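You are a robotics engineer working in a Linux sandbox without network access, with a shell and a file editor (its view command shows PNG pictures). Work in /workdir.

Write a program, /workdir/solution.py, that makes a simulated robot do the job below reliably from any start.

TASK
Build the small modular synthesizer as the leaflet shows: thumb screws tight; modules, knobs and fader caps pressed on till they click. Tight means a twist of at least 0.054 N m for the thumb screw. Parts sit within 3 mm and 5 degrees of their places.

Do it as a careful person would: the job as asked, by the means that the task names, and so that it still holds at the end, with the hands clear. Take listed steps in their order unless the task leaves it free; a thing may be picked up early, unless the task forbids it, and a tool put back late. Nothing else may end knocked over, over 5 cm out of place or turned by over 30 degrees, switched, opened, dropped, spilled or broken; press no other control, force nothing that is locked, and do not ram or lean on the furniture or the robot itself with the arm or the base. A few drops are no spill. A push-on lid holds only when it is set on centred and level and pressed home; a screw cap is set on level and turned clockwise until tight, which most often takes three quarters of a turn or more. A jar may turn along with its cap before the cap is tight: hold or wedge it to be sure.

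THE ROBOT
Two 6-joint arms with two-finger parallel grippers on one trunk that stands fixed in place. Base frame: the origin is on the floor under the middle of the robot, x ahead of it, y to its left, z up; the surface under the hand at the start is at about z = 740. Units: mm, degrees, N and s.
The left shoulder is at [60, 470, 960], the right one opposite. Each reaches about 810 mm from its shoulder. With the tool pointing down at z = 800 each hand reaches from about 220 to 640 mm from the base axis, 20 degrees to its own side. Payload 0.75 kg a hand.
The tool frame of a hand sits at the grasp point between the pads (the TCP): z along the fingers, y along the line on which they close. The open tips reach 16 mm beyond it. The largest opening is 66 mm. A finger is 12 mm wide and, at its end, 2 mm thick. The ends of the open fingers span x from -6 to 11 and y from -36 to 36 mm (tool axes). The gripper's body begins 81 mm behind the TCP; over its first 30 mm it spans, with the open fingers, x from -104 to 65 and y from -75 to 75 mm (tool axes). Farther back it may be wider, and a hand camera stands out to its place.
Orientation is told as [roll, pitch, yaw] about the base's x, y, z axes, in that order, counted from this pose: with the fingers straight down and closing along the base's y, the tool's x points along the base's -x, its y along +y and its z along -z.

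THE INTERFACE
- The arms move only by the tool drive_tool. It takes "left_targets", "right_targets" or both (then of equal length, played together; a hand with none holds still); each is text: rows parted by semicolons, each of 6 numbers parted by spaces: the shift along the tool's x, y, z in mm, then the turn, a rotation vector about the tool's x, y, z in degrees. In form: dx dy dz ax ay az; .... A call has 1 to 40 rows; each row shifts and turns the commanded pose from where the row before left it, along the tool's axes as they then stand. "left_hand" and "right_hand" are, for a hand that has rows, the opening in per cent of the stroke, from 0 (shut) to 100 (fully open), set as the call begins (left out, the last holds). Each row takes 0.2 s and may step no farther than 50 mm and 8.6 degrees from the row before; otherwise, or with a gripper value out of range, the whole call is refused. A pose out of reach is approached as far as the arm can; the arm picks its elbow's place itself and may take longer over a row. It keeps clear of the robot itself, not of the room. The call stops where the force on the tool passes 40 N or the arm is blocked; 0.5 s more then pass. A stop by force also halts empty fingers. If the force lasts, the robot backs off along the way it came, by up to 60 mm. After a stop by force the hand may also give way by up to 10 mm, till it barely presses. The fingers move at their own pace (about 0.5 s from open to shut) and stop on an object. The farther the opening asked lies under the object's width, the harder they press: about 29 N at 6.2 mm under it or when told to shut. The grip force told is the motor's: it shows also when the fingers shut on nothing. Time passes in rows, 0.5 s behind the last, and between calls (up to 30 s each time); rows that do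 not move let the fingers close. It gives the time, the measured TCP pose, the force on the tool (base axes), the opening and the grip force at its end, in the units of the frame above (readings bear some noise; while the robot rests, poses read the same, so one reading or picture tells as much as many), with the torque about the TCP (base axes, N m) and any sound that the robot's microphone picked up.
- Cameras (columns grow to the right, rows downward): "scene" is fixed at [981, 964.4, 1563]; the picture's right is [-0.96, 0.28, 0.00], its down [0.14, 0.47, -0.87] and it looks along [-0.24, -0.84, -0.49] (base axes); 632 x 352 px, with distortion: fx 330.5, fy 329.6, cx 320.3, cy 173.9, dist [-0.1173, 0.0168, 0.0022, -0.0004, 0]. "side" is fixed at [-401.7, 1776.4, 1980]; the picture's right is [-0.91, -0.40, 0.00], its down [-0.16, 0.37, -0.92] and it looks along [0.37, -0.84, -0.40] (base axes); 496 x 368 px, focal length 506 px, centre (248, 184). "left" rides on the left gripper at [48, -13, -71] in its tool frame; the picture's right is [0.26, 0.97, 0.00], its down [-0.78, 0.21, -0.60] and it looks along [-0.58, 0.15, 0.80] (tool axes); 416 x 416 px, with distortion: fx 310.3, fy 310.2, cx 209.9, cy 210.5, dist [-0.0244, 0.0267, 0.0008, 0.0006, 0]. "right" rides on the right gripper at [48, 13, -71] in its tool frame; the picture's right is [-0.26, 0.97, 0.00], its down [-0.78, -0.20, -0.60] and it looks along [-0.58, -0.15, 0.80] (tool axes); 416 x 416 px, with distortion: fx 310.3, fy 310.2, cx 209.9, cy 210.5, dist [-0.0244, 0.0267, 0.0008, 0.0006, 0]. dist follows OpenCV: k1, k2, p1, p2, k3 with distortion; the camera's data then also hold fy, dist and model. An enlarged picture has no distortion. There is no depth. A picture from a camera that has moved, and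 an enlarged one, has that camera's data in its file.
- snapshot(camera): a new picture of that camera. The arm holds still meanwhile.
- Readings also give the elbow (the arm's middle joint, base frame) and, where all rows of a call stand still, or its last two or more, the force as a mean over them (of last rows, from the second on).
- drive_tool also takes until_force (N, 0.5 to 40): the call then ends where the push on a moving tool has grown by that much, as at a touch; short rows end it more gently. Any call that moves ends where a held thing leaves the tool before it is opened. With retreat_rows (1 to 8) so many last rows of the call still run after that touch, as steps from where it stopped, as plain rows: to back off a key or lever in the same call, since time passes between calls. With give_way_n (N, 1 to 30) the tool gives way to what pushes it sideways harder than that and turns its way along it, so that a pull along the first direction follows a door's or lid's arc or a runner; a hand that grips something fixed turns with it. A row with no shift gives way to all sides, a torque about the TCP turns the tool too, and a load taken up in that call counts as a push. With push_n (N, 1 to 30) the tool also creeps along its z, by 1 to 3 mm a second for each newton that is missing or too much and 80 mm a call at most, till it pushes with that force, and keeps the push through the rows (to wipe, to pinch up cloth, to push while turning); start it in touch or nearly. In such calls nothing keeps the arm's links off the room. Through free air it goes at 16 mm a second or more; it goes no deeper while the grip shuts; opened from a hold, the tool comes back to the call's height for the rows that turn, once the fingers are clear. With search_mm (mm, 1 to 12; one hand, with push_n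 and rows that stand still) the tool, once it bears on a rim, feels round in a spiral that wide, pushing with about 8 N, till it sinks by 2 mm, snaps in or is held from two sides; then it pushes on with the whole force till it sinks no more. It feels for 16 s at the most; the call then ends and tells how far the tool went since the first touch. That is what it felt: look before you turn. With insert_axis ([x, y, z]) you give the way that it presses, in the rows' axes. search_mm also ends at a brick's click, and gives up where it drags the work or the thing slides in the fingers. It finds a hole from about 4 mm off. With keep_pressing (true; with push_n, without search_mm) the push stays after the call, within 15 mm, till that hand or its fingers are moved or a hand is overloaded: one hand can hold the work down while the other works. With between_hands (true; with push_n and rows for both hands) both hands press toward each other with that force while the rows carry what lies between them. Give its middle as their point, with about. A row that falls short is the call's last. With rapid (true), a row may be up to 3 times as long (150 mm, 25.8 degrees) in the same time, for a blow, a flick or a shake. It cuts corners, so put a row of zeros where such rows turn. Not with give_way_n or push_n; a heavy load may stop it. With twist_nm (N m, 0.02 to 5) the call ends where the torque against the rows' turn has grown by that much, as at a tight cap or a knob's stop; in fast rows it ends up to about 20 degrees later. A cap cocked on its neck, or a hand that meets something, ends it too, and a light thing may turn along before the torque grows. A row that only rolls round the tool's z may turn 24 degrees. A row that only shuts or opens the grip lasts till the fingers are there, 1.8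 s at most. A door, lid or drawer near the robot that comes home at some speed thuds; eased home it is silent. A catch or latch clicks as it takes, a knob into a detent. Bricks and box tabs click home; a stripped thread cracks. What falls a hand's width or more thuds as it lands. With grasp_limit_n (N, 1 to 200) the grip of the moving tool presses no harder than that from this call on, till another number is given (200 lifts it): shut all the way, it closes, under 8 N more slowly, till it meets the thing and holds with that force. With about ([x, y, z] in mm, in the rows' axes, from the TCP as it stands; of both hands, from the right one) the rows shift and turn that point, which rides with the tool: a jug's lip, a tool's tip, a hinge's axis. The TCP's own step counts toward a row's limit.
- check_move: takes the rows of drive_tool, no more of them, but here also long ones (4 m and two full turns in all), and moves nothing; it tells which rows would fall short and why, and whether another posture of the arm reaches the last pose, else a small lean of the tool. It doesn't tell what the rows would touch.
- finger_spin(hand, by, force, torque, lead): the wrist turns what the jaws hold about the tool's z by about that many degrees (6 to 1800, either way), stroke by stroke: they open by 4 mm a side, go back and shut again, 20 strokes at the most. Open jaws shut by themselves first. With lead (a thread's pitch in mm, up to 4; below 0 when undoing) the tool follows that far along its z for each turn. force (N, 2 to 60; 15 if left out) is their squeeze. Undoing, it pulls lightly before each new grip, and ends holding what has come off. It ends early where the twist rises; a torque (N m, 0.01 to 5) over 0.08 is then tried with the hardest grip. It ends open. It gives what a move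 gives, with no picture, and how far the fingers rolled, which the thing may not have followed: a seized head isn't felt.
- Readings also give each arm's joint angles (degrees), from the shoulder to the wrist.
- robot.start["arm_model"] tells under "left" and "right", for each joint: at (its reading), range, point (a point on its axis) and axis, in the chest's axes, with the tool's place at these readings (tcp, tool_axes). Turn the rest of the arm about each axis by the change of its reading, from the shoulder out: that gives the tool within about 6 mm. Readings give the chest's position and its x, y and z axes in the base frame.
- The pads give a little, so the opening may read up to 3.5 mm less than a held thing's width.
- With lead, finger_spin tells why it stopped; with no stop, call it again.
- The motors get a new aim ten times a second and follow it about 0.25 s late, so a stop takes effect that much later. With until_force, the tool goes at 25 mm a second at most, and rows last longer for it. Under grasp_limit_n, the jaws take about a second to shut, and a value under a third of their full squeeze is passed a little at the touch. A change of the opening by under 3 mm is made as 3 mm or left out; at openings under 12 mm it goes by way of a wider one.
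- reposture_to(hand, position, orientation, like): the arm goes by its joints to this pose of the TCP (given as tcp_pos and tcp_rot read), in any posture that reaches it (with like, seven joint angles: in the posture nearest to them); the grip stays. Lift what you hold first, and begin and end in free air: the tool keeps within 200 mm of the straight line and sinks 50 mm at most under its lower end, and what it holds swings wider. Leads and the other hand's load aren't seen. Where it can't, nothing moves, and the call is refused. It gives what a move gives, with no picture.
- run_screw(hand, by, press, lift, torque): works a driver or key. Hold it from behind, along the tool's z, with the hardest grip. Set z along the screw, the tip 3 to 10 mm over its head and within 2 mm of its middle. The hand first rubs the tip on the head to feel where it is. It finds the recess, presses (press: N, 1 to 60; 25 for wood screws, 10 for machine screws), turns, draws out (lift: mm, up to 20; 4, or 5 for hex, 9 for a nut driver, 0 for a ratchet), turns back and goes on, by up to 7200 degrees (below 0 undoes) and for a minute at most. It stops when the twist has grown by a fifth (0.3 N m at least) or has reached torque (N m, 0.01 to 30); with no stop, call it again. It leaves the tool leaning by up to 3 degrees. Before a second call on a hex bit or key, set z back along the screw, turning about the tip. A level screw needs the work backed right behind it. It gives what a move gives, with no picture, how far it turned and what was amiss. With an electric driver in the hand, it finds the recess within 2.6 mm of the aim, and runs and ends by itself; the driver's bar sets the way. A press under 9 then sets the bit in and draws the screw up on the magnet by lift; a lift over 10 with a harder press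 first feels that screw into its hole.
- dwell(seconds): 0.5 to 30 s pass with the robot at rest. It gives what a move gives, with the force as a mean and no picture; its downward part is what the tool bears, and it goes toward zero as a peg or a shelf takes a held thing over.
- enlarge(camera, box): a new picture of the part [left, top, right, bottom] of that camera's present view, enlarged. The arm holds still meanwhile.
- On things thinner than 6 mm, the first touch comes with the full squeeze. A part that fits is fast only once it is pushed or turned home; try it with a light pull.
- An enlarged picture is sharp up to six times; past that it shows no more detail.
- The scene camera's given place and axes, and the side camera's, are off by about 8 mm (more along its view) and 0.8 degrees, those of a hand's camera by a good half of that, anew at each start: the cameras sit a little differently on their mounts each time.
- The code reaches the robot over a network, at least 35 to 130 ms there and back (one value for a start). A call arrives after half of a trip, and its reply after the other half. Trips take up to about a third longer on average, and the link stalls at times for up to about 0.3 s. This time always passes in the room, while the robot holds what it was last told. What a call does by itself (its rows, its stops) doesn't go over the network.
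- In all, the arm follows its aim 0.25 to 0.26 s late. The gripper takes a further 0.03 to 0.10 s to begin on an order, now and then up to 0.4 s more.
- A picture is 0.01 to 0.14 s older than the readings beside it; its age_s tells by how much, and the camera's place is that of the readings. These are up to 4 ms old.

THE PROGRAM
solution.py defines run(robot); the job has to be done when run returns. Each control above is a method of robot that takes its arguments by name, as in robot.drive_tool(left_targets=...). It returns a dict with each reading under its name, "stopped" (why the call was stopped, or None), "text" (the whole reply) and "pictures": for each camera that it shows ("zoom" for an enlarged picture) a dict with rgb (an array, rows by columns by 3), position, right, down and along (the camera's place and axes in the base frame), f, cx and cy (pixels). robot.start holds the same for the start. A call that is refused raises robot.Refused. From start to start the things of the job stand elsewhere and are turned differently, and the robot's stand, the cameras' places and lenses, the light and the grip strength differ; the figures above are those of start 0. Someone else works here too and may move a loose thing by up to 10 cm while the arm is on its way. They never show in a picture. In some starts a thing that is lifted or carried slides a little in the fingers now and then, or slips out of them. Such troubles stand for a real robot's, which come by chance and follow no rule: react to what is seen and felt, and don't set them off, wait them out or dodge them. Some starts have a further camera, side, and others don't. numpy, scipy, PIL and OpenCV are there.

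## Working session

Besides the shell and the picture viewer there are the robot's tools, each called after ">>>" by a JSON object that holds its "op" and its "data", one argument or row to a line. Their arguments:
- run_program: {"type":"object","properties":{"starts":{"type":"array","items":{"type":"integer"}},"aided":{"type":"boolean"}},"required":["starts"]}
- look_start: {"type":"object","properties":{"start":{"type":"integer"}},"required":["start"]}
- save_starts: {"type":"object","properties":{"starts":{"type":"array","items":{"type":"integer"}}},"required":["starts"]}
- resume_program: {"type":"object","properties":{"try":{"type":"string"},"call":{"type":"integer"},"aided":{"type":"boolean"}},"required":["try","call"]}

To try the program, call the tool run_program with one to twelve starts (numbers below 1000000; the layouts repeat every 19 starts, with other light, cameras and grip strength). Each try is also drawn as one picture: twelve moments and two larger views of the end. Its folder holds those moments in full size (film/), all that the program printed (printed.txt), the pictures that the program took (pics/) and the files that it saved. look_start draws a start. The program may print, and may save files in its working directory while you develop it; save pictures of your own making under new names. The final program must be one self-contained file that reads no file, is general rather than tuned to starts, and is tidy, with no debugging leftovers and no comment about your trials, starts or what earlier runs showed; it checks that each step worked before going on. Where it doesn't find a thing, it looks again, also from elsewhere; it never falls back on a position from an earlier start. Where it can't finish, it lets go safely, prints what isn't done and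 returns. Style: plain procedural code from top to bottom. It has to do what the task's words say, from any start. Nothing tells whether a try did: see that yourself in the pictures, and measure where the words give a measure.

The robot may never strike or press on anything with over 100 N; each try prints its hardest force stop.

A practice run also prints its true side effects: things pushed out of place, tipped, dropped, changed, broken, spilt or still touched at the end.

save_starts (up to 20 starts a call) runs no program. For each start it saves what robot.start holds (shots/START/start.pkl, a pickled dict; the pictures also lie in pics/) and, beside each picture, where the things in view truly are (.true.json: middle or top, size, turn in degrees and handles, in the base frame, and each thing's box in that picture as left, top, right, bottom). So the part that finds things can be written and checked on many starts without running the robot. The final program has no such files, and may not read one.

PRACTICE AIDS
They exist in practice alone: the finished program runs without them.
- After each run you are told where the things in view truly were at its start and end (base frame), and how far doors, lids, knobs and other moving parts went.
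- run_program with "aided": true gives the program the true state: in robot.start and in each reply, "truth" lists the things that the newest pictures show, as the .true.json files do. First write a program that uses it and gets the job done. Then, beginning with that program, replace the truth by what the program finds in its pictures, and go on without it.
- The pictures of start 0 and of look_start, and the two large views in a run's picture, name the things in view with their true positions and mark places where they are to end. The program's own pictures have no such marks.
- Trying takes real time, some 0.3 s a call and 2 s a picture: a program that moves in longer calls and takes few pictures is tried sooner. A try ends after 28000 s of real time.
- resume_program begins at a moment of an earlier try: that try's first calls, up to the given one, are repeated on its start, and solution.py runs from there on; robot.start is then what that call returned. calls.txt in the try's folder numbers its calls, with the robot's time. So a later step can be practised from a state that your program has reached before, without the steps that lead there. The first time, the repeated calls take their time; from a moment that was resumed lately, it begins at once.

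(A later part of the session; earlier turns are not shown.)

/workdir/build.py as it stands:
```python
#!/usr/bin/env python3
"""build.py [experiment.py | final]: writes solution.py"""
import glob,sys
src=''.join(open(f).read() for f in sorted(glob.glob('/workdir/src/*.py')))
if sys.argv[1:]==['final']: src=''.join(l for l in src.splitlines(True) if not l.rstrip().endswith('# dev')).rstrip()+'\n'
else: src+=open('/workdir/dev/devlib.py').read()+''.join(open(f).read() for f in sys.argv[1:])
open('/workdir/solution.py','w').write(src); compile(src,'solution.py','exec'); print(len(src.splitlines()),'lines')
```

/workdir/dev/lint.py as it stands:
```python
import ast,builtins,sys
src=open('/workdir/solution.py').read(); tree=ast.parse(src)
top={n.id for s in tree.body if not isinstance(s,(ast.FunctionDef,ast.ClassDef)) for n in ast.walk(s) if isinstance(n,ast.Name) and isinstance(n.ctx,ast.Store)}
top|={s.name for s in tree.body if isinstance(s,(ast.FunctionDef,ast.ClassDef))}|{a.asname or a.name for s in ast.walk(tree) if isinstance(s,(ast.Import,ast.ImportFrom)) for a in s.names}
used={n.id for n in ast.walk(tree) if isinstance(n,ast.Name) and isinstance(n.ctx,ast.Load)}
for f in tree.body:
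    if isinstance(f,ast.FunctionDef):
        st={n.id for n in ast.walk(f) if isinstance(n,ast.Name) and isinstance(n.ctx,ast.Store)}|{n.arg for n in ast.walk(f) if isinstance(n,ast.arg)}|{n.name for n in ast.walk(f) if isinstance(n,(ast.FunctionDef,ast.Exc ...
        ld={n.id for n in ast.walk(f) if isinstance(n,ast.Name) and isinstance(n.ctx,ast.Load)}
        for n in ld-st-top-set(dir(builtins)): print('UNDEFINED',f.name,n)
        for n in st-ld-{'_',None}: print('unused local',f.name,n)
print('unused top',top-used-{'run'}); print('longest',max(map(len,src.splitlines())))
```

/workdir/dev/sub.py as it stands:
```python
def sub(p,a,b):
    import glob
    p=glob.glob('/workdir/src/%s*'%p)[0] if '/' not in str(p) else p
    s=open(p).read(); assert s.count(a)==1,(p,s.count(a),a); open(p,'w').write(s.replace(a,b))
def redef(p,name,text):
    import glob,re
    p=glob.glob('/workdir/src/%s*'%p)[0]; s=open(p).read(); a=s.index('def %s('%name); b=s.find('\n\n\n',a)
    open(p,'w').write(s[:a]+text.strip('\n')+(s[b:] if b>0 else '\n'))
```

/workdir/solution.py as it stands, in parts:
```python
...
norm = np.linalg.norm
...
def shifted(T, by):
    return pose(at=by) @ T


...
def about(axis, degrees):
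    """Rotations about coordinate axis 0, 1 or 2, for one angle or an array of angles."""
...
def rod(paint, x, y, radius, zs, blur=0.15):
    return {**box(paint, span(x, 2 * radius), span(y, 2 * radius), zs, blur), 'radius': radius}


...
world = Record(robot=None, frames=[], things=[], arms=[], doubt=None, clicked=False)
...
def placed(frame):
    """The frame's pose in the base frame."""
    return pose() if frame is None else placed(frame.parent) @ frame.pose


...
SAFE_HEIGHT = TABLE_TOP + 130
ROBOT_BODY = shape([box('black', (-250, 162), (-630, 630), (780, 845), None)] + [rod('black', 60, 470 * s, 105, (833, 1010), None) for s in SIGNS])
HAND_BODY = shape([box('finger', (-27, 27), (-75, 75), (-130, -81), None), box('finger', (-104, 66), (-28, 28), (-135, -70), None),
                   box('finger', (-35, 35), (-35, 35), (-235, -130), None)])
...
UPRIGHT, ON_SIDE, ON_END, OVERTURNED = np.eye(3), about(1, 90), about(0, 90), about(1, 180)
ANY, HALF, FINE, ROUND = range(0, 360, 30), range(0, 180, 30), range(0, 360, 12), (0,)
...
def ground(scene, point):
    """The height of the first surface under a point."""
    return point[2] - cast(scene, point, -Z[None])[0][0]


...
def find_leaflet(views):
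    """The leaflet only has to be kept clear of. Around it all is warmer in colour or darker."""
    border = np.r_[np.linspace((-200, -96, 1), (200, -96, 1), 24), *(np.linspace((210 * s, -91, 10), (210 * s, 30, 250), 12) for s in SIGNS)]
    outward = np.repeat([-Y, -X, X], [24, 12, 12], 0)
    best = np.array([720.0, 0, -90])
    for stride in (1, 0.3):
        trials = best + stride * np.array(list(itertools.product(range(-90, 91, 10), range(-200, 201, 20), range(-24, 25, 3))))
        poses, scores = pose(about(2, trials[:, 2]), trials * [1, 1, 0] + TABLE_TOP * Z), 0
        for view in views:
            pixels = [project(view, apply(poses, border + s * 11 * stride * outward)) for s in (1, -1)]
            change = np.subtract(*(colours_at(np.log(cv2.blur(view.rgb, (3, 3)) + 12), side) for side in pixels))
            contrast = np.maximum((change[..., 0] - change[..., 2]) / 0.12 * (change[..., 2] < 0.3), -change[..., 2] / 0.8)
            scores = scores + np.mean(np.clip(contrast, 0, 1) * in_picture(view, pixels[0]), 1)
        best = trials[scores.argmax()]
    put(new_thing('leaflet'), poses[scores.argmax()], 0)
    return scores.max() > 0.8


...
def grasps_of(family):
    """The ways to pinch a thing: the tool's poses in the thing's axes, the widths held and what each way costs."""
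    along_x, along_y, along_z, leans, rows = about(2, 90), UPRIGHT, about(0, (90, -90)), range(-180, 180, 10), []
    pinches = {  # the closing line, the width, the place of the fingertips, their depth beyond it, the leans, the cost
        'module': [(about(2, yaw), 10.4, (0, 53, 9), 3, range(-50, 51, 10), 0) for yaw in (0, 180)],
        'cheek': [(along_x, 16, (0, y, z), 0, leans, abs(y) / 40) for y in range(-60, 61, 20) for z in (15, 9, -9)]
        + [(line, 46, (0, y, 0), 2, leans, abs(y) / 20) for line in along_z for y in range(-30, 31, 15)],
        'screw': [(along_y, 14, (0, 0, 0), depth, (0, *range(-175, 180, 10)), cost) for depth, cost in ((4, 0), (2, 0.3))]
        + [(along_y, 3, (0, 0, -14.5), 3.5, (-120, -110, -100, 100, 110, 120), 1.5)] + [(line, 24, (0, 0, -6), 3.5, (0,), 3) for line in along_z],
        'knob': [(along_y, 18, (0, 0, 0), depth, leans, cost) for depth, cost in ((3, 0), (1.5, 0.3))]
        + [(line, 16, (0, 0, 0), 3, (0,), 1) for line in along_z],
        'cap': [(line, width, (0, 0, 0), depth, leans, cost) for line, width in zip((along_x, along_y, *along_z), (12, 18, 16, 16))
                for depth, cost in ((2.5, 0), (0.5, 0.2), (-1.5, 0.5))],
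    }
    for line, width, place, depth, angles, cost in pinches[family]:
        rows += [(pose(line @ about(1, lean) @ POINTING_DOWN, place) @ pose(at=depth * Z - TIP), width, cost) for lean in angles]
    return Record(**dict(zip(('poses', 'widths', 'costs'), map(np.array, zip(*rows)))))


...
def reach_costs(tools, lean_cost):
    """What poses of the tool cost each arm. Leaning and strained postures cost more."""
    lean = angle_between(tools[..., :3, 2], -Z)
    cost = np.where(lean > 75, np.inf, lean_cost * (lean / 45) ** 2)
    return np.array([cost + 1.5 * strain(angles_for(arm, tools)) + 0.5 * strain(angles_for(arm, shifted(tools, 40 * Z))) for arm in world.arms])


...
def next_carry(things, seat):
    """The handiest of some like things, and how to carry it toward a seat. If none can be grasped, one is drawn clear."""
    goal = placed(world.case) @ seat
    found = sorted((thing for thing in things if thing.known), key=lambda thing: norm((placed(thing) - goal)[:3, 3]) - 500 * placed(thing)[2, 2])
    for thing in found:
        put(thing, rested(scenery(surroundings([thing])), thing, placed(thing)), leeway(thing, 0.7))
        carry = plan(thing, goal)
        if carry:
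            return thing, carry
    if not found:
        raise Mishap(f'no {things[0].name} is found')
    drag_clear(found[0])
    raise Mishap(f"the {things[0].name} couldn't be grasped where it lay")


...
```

```bash
cd /workdir && sed -n 1,204p src/40* | grep -v "# dev"; grep -v "# dev" src/60*
```

```text
# ---------------------------------------------------------------- fitting the model to a picture

def view_of(arm, picture):
    """A picture without distortion, with what is needed to relate it to the model."""
    K = np.array([[picture['f'], 0, picture['cx'] - 0.5], [0, picture.get('fy', picture['f']), picture['cy'] - 0.5], [0, 0, 1]])
    rgb = np.ascontiguousarray(picture['rgb'])
    size = rgb.shape[1::-1]
    if 'dist' in picture:
        maps = cv2.initUndistortRectifyMap(K, np.array(picture['dist'], float), None, K, size, cv2.CV_32FC1)
        rgb = cv2.remap(rgb, *maps, cv2.INTER_CUBIC, borderMode=cv2.BORDER_REPLICATE)
    return Record(frame=arm.camera, camera=placed(arm.camera), focal=np.diag(K)[:2], middle=K[:2, 2], size=np.array(size),
                  rgb=cv2.GaussianBlur(rgb.astype(np.float32), (0, 0), 0.7),
                  fingers={finger.slot.start: inv(placed(arm.camera)) @ placed(finger) for one in world.arms for finger in one.fingers})


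def frozen(view):
    """The view with its camera's place taken as settled, so that it stays of use after the arm has moved."""
    return Record(**{**vars(view), 'frame': None})


def scene_of(things, view):
    """The things' solids, with the fingers where they were when the view was taken."""
    fingers = {slot: view.camera @ T for slot, T in view.fingers.items()}
    return scenery([(thing.shape, fingers.get(thing.slot.start, placed(thing))) for thing in things])


def project(view, points):
    local = (points - view.camera[:3, 3]) @ view.camera[:3, :3]
    return local[..., :2] / np.maximum(local[..., 2:], 1e-3) * view.focal + view.middle


def rays_of(view, pixels):
    return unit((pixels - view.middle) / view.focal @ view.camera[:3, :2].T + view.camera[:3, 2])


def in_picture(view, pixels, border=3):
    return np.all((pixels > border) & (pixels < view.size - 1 - border), -1)


def colours_at(image, pixels):
    """The image's values at a two-dimensional array of pixels."""
    return cv2.remap(image, pixels.astype(np.float32), None, cv2.INTER_LINEAR, borderMode=cv2.BORDER_REPLICATE)


def shaded(paint, facing):
    light = np.where(paint == PAINTS.index('finger'), 0.8, 0.58 + 0.42 * np.clip(facing[:, 2], -0.3, 1))
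    return PAINT_RGB[paint] * light[:, None]


def mirrors_table(scene, first, facing, rays):
    """Which rays meet the head of a screw on the bare table and are thrown down onto the wood."""
    shiny = np.isin(scene['paint'], [PAINTS.index('steel'), PAINTS.index('rail')])
    low_head = shiny & (scene['radius'] > 3) & (scene['centre'][:, 2] < TABLE_TOP + 12)
    return (first >= 0) & low_head[first] & (rays[..., 2] < 2 * np.sum(rays * facing, -1) * facing[..., 2])


def grid(xs, ys):
    return np.stack(np.meshgrid(xs, ys), -1)


def rendered(view, scene, pixels):
    """The distance, solid and normal that a scene has at each pixel."""
    rays = rays_of(view, pixels.reshape(-1, 2))
    parts = [cast(scene, view.camera[:3, 3], rays[k:k + 4000]) for k in range(0, len(rays), 4000)]
    return [np.concatenate(part).reshape(pixels.shape[:-1] + part[0].shape[1:]) for part in zip(*parts)]


def likeness(view):
    """For each paint and pixel, from 0 to 1, how well the paint explains the colour under the picture's light."""
    scene, seen = scene_of(known_things(), view), np.log(view.rgb + 12)
    pixels = grid(np.arange(4, view.size[0], 8), np.arange(4, view.size[1], 8))
    _, first, facing = rendered(view, scene, pixels)
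    paint = scene['paint'][first]
    lit = (first >= 0) & (facing[..., 2] > 0.8) & (PAINT_RGB[paint].max(-1) > 85)
    tints, tint = (colours_at(seen, pixels) - np.log(PAINT_RGB[paint] + 12))[lit], np.zeros(3)
    for width in (0.2, 0.15, 0.1, 0.07, 0.07):
        gaps = tints - tint
        weights = np.exp(-np.sum((gaps - 0.7 * gaps.mean(1, keepdims=True)) ** 2, 1) / (2 * width ** 2))
        tint += weights @ gaps / (weights.sum() + 0.01)
    maps, grain = [], 0.035 + 2 / np.exp(seen.mean(-1))
    for name, rgb in PAINT.items():
        expected = np.minimum(np.log(np.add(rgb, 12)) + tint, np.log(267))
        gaps = seen - expected.astype(np.float32)
        light = gaps.mean(-1)
        hue = expected - expected.mean() - tint + tint.mean()
        along = (gaps - light[..., None]) @ unit(hue)
        across = np.sum((gaps - light[..., None]) ** 2, -1) - along ** 2
        low, high = SHADES.get(name, (-0.6, 0.2))
        misfit = across / grain ** 2 + (along / (grain + 0.25 * norm(hue))) ** 2 + ((light - np.clip(light, low, high)) / 0.15) ** 2
        maps.append(1 / (1 + misfit / 2))
    return np.array(maps, np.float32)


def looked_up(maps, paint, pixels, outside=0.0):
    """The mean of the paints' maps over a set of pixels, for each set in a stack."""
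    column, row = np.moveaxis(np.rint(pixels).astype(int), -1, 0)
    inside = (column >= 0) & (column < maps.shape[2]) & (row >= 0) & (row < maps.shape[1])
    return np.mean(np.where(inside, maps[paint, row * inside, column * inside], outside), -1)


def picture_shift(view):
    """The turn and shift that lay the model's picture on the real one, as a function of pixels."""
    things, maps = known_things(), likeness(view)
    scene, pixels = scene_of(things, view), grid(np.arange(0, view.size[0], 7), np.arange(0, view.size[1], 7))
    _, first, _ = rendered(view, scene, pixels)
    fingers = cv2.resize(np.uint8(scene['paint'][first] == PAINTS.index('finger')), tuple(view.size)) > 0
    maps[:, fingers] = 0.6
    scene = scene_of(known_things([view.frame.parent]), view)
    paint = scene['paint'][np.maximum(rendered(view, scene, pixels)[1], 0)]
    telling = cv2.dilate(np.uint8(paint != PAINTS.index('table')), np.ones((7, 7))) > 0
    best = np.zeros(3)

    def moved(points, moves):
        return (points - view.middle) @ about(2, moves[..., 2] / 5)[..., :2, :2] + view.middle + moves[..., None, :2]

    for stride in (9, 3, 1) if telling.any() else ():
        moves = best + stride * np.array(list(itertools.product(range(-6, 7), range(-6, 7), range(-4, 5))))
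        best = moves[np.argmax(looked_up(maps, paint[telling], moved(pixels[telling], moves), 0.6) - 1e-4 * norm(moves, axis=1))]
    return lambda points: moved(points, best) - points


def visible_edges(view, things, fitted):
    """The marks of the fitted things that should show in the view, with the colours on their two sides."""
    scene, eye, rows = scene_of(things, view), view.camera[:3, 3], []
    for owner, thing in enumerate(things):
        T, marks = placed(thing), thing.shape['marks'][:None if thing in fitted else 0]
        rows.append(np.c_[apply(T, marks[:, :3]), marks[:, 3:6] @ T[:3, :3].T, marks[:, 6:], np.full(len(marks), owner)])
    rows = np.concatenate(rows)
    across = np.cross(rows[:, 3:6], unit(rows[:, :3] - eye))
    rows[:, :3] += unit(across) * rows[:, 6:7]
    rows = rows[(norm(across, axis=1) > 0.2) & in_picture(view, project(view, rows[:, :3]))]
    point, direction, solid, owner = rows[:, :3], rows[:, 3:6], rows[:, 7].astype(int), rows[:, 9].astype(int)
    across, pixel = unit(np.cross(direction, point - eye)), project(view, point)
    rays = unit(np.r_[point - 0.1 * across, point + 0.1 * across] - eye)
    depth, first, facing = cast(scene, eye, rays)
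    colours = shaded(scene['paint'][first], facing)
    colours[mirrors_table(scene, first, facing, rays)] = PAINT['table']
    first, depth, colours = first.reshape(2, -1), depth.reshape(2, -1), colours.reshape(2, -1, 3)
    own = (scene['owner'][first] == owner) & (scene['index'][first] == solid)
    shows = (own.any(0) & (first.min(0) >= 0) & (depth.min(0) > norm(point - eye, axis=1) - 1.5)
             & (norm(np.log(colours[1] / colours[0]), axis=1) > 0.3))
    normal = unit(project(view, point + 0.1 * direction) - pixel)[:, ::-1] * [-1, 1]
    scale = 10 * np.sum((project(view, point + 0.1 * across) - pixel) * normal, 1)
    edges = dict(point=point, across=across, pixel=pixel, normal=normal * np.sign(scale)[:, None], scale=abs(scale),
                 behind=colours[0], beyond=colours[1], owner=owner, solid=solid, blur=rows[:, 8])
    return Record(**{name: values[shows] for name, values in edges.items()})


def find_edges(view, edges, reach):
    """For each mark, the offsets and strengths of up to three like edges within its reach, in pixels."""
    steps = np.arange(-int(reach.max()) - 2, int(reach.max()) + 3)
    pixels = edges.pixel[:, None] + steps[:, None] * edges.normal[:, None]
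    along = edges.normal[:, None, ::-1] * [-1.5, 1.5]
    profile = sum(colours_at(view.rgb, pixels + k * along) for k in (-1, 0, 1)) / 3
    change = np.log(edges.beyond / edges.behind)
    change = unit(change - 0.75 * change.mean(1, keepdims=True)) / unit(edges.behind + edges.beyond)
    slope = np.einsum('nsc,nc->ns', profile[:, 2:] - profile[:, :-2], change) / 2
    light = cv2.blur(norm(profile, axis=2), (9, 1), borderType=cv2.BORDER_REPLICATE)[:, 2:-2] + 25
    before, here, after = slope[:, :-2], slope[:, 1:-1], slope[:, 2:]
    strength = np.where((here > before) & (here >= after) & (abs(steps[2:-2]) <= reach[:, None]), here / light, 0)
    strength[strength < np.maximum(0.03, 0.35 * strength.max(1, keepdims=True))] = 0
    offset = steps[2:-2] + 0.5 * (before - after) / np.minimum(before - 2 * here + after, -1e-6) * (strength > 0)
    best = np.argsort(-strength, 1)[:, :3]
    return np.take_along_axis(offset, best, 1), np.take_along_axis(strength, best, 1)


def fit(view, fitted, widest=40, shift=None, things=None):
    """Updates all unknowns from the edges of the fitted things, and notes how many of each one's were found."""
    saved, things = belief(), things or known_things()
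    values, vectors = np.linalg.eigh(world.doubt)
    root = vectors[:, values > 1e-7] * np.sqrt(values[values > 1e-7])
    guess, edges = np.zeros(root.shape[1]), None
    for thing in fitted:
        thing.support = None
    for share in (3, 3, 3, 1.3, 0.5, 0) if shift else (3, 1.3, 0.5, 0):
        view.camera = placed(view.frame) if view.frame else view.camera
        edges = visible_edges(view, things, fitted)
        if len(edges.owner) < 6:
            return restore(saved)
        motion = np.c_[edges.across, np.cross(edges.point, edges.across)] * edges.scale[:, None]
        effect, camera = np.zeros((len(motion), len(guess))), twists(view.frame)
        for owner in np.unique(edges.owner):
            effect[edges.owner == owner] = motion[edges.owner == owner] @ ((twists(things[owner]) - camera) @ root)
        if shift:
            offset = np.sum(shift(edges.pixel) * edges.normal, 1)
            guess, shift = np.linalg.solve(100 * np.eye(len(guess)) + effect.T @ effect, effect.T @ offset), None
            restore(saved, root @ guess)
            continue
        noise = np.hypot(0.4, edges.blur * edges.scale)
        reach = np.clip(np.minimum(share * norm(effect, axis=1), share * widest / 3), 1.5 + 3 * noise, None)
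        offset, strength = find_edges(view, edges, reach)
        offset += (effect @ guess)[:, None]
        _, solid, marks = np.unique(1000 * edges.owner + edges.solid, return_inverse=True, return_counts=True)
        for narrowing in 0.6 * 0.65 ** np.arange(7):
            width = np.hypot(2 * noise, narrowing * reach)
            misses = offset - (effect @ guess)[:, None]
            best = np.arange(len(width)), np.argmax(np.sqrt(strength) / (1 + (misses / width[:, None]) ** 2) ** 2, 1)
            weight = (strength[best] > 0) * (2 / width / (1 + (misses[best] / width) ** 2)) ** 2 / (1 + marks[solid] / 20)
            information = np.eye(len(guess)) + (effect.T * weight) @ effect
            guess = np.linalg.solve(information, effect.T @ (weight * offset[best]))
        restore(saved, root @ guess)
    world.doubt = root @ np.linalg.solve(information, root.T)
    view.camera = placed(view.frame) if view.frame else view.camera
# ---------------------------------------------------------------- finding things in a picture

UPRIGHT, ON_SIDE, ON_END, OVERTURNED = np.eye(3), about(1, 90), about(0, 90), about(1, 180)
ANY, HALF, FINE, ROUND = range(0, 360, 30), range(0, 180, 30), range(0, 360, 12), (0,)
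RESTS = {  # the paints to look for, then the ways to lie: the turn, the height of the origin and the yaws to try
    'case': (['pcb', 'red', 'blue', 'yellow', 'green'], (UPRIGHT, 0, FINE)),
    'board': (['board'], (UPRIGHT, 0, FINE)), 'holder': (['holder'], (UPRIGHT, 0, FINE[:15])),
    'module': (MODULES, (UPRIGHT, 36, FINE), *((turn(tilt), 24, ANY) for tilt in (11 * X, -25 * X, 25 * Y, -25 * Y))),
    'cheek': (['walnut'], (UPRIGHT, 28, FINE[:15]), (ON_SIDE, 12, FINE[:15]), (ON_END, 70, FINE[:15])),
    'screw': (['steel'], (UPRIGHT, 8.5, ROUND), (about(1, 90), 7, ANY), (OVERTURNED, 5.5, ROUND)),
    'knob': (MODULES, (UPRIGHT, 8, ROUND), (ON_SIDE, 8.7, ANY), (OVERTURNED, 8, ROUND)),
    'cap': (['green'], (UPRIGHT, 8, HALF), (ON_SIDE, 6, ANY), (ON_END, 9, ANY), (OVERTURNED, 8, HALF)),
}
FURNISHINGS = ('case', 'board', 'holder', 'leaflet')


def extent(thing):
    return min(norm(thing.shape['corners'], axis=-1).max(), 15 if thing.family == 'screw' else 999)


def leeway(thing, mm):
    """The doubt of a thing whose outline is uncertain by some mm. The large ones stand flat on the table."""
    doubt = np.repeat([mm, min(mm / extent(thing) / DEG, 12)], 3)
    return np.minimum(doubt, [99, 99, 0.1, 0.03, 0.03, 99]) if thing.family in FURNISHINGS else doubt


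def evidence(view, thing):
    """For each paint, how much better than the other known things it explains each pixel; and their distance."""
    scene, maps = scene_of(known_things([thing]), view), likeness(view)
    depth, first, _ = rendered(view, scene, grid(np.arange(0.5, view.size[0], 2), np.arange(0.5, view.size[1], 2)))
    depth, paint = (cv2.resize(np.float32(image), tuple(view.size), interpolation=cv2.INTER_NEAREST) for image in (depth, scene['paint'][first]))
    near = np.array([cv2.dilate(np.uint8(paint == k), np.ones((5, 5))) for k in range(len(PAINTS))])
    explained, shown = np.max(maps * near, 0), 1 - near[[PAINTS.index('finger'), PAINTS.index('paper')]].max(0)
    if thing.family == 'screw':  # steel is as grey as the board, but it glints
        grey = np.log(view.rgb.mean(-1) + 25)
        glint = cv2.morphologyEx(grey, cv2.MORPH_GRADIENT, np.ones((5, 5))) * (cv2.dilate(near.sum(0, np.uint8), np.ones((3, 3))) == 1)
        explained = explained / (1 + (cv2.blur(glint, (5, 5)) / 0.2) ** 4)
    gains = (maps - explained) * shown
    keys = [k for k in set(thing.shape['paint']) if PAINTS[k] in RESTS[thing.family][0]]
    heat = np.maximum(gains[keys].max(0), 0.7 * gains[PAINTS.index('black')] if thing.family == 'knob' else 0).clip(0)
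    return Record(view=view, scene=scene, key=keys[0], heat=heat, maps=np.r_[gains, -heat[None]], depth=depth,
                  strange=np.float32(explained < 0.35) * shown)


def outline(clues, thing, T, stride):
    """The pixels and paints of a thing at T where it isn't hidden, with a rim of pixels of paint -1."""
    view = clues.view
    corners = np.clip(project(view, apply(T, thing.shape['corners'].reshape(-1, 3))), -view.size, 2 * view.size)
    pixels = grid(*(np.arange(low - stride, high + 2 * stride, stride) for low, high in zip(corners.min(0), corners.max(0))))
    scene = scenery([(thing.shape, T)])
    depth, first, facing = rendered(view, scene, pixels)
    shows = (cv2.dilate(np.uint8(first >= 0), np.ones((3, 3))) > 0) & ((first < 0) | (depth < colours_at(clues.depth, pixels) + 12))
    shows &= ~mirrors_table(scene, first, facing, rays_of(view, pixels))
    return pixels[shows], np.where(first >= 0, thing.shape['paint'][first], -1)[shows]


def match(clues, thing, T, fineness=20, steps=0):
    """The area (mm2) that a thing explains at T or, with steps, at the best level shift from there; and that pose."""
    view = clues.view
    away = T[:3, 3] - view.camera[:3, 3]
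    size = extent(thing) / fineness
    stride = view.focal[0] * size / max(away @ view.camera[:3, 2], 40)
    pixels, paint = outline(clues, thing, T, stride)
    if len(paint) == 0:
        return 0.0, T
    shifts = stride * grid(np.arange(-steps, steps + 1), np.arange(-steps, steps + 1)).reshape(-1, 1, 2)
    scores = looked_up(clues.maps, paint, pixels + shifts) * len(paint) * size ** 2
    ray = rays_of(view, project(view, T[:3, 3]) + shifts[scores.argmax(), 0])
    return scores.max(), pose(T[:3, :3], view.camera[:3, 3] + ray * away[2] / ray[2]) if steps else T


def ground(scene, point):
    """The height of the first surface under a point."""
    return point[2] - cast(scene, point, -Z[None])[0][0]


def rested(scene, thing, T):
    """The pose T, but with the thing on the ground, and a small one upright or level, if it nearly is so."""
    square = unit(T[:3, 2] * (Z if abs(T[2, 2]) > 0.7 else X + Y))
    if extent(thing) < 30 and angle_between(T[:3, 2], square) < 13:
        T = nudged(T, np.r_[0, 0, 0, np.cross(T[:3, 2], square) / DEG])
    gap = apply(T, thing.shape['marks'][:, :3])[:, 2].min() - ground(scene, T[:3, 3] + 5 * Z)
    return shifted(T, -gap * Z) if abs(gap) < (6.5 if extent(thing) < 30 else 4.5) else T


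def sightings(clues, thing, around, radius, most=4):
    """For each spot within a radius around a point where the thing may be, its likely poses; the best first."""
    view, eye, found = clues.view, clues.view.camera[:3, 3], []
    size = view.focal[0] * extent(thing) / norm(around - eye)
    points = eye + rays_of(view, grid(*map(np.arange, view.size))) * (clues.depth[..., None] - min(extent(thing), 30))
    heat = cv2.blur(clues.heat, (int(0.8 * size) + 1,) * 2) * (norm((points - around)[..., :2], axis=-1) < radius)
    if extent(thing) < 30:  # a small part stands out from known ground; mats and the floor don't
        heat *= np.clip((0.34 - cv2.blur(clues.strange, (int(6 * size),) * 2, borderType=cv2.BORDER_REPLICATE)) / 0.12, 0, 1)
    for _ in range(most):
        row, column = np.unravel_index(heat.argmax(), heat.shape)
        if heat[row, column] < 0.06:
            break
        cv2.circle(heat, (int(column), int(row)), int(1.3 * size), 0, -1)
        seed = points[row, column]
        floor = ground(clues.scene, seed + 12 * Z) if extent(thing) < 30 else TABLE_TOP
        options = []
        for R, height, yaws in RESTS[thing.family][1:]:
            step = np.ptp(yaws[:2])
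            ring = [match(clues, thing, pose(about(2, yaw) @ R, (*seed[:2], floor + height)), 9, 6) for yaw in yaws]
            peaks = [one for k, one in enumerate(ring) if one[0] >= max(ring[k - 1][0], ring[(k + 1) % len(ring)][0])]
            for _, T in sorted(peaks, key=lambda one: -one[0])[:2]:
                for fineness, yaw in ((18, step / 3), (30, step / 8)):
                    score, T = max((match(clues, thing, nudged(T, [0, 0, 0, 0, 0, s * yaw]), fineness, 2) for s in (-1, 0, 1)),
                                   key=lambda one: one[0])
                options.append((score, T))
        found.append(sorted(options, key=lambda one: -one[0]))
    found.sort(key=lambda options: -options[0][0])
    return [[T for score, T in options[:7] if score > 0.4 * options[0][0]] for options in found if options[0][0] > 0.04 * extent(thing) ** 2]


def trial_fit(thing, all_clues, T, free):
    """Fits the thing to all views from a pose, free or kept to its ground. Gives the pose with the share of its edges and its area found."""
    saved, supports, doubt = belief(), [], leeway(thing, 3 + extent(thing) / 12)
    if not free:
        T, doubt = rested(all_clues[0].scene, thing, T), np.minimum(doubt, leeway(thing, 1) * [99, 99, 1, 1, 1, 99])
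    put(thing, T, doubt)
    for clues in all_clues:
        fit(clues.view, [thing], 25)
        supports += [] if thing.support is None else [thing.support]
    T, thing.known = placed(thing), False
    restore(saved)
    area = np.mean([match(clues, thing, T, 30)[0] for clues in all_clues]) / extent(thing) ** 2
    on_its_tip = thing.family == 'screw' and T[2, 2] > 0.5 and T[2, 3] < TABLE_TOP + 25  # there are no holes that low
    return Record(pose=T, support=np.mean(supports or 0) * (not on_its_tip), area=area, free=free)


def best_first(fits):
    largest = max(0.01, *(one.area for one in fits))
    return sorted(fits, key=lambda one: 0.06 * one.free - one.support - one.area / largest)


def best_pose(thing, all_clues, options):
    """The best fit from some poses. A small thing is then tried there lying in every direction as well."""
    ways = (False,) if thing.family in FURNISHINGS else (False, True)
    fits = best_first([trial_fit(thing, all_clues, T, free) for T in options for free in ways])
    if extent(thing) < 30:
        fits = best_first(fits + [trial_fit(thing, all_clues, T, False) for T in pose(about(2, ANY) @ ON_SIDE, fits[0].pose[:3, 3])])
    return fits[0]
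```

```bash
cd /workdir && python3 - <<'E'
exec(open('dev/sub.py').read())
sub('55',"(780, 845), None)] + [rod(","(780, 845), None)]\n                   + [rod(")
sub('60',"interpolation=cv2.INTER_NEAREST) for image in","interpolation=cv2.INTER_NEAREST)\n                    for image in")
sub('60',"0.4 * options[0][0]] for options in found","0.4 * options[0][0]]\n            for options in found")
sub('60',"free or kept to its ground. Gives the pose","free or kept to its ground.\n    Gives the pose")
sub('65',"(200, -96, 1), 24), *(np.linspace","(200, -96, 1), 24),\n                   *(np.linspace")
sub('70',"120), 1.5)] + [(line, 24","120), 1.5)]\n        + [(line, 24")
sub('70',"shifted(tools, 40 * Z))) for arm in world.arms])","shifted(tools, 40 * Z)))\n                     for arm in world.arms])")
sub('90',"if thing.known), key=lambda thing: norm((placed(thing) - goal)","if thing.known),\n                   key=lambda thing: norm((placed(thing) - goal)")
sub('60',"(about(1, 90), 7, ANY)","(ON_SIDE, 7, ANY)")
E
rm -rf src_033 && cp -r src src_033; python3 build.py final && python3 dev/lint.py; grep -n -i "log(\|log_\|# dev\|checkpoint\|pickle\|open(" solution.py | grep -v "np.log" ; cp solution.py final_033.py
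```

```text
2099 lines
unused top set()
longest 140
1815:def way_into_the_open(scene, points, length, bearings):
1832:    way = way_into_the_open(scene, points[points[:, 2] > points[:, 2].min() + 3], length, bearings)
```

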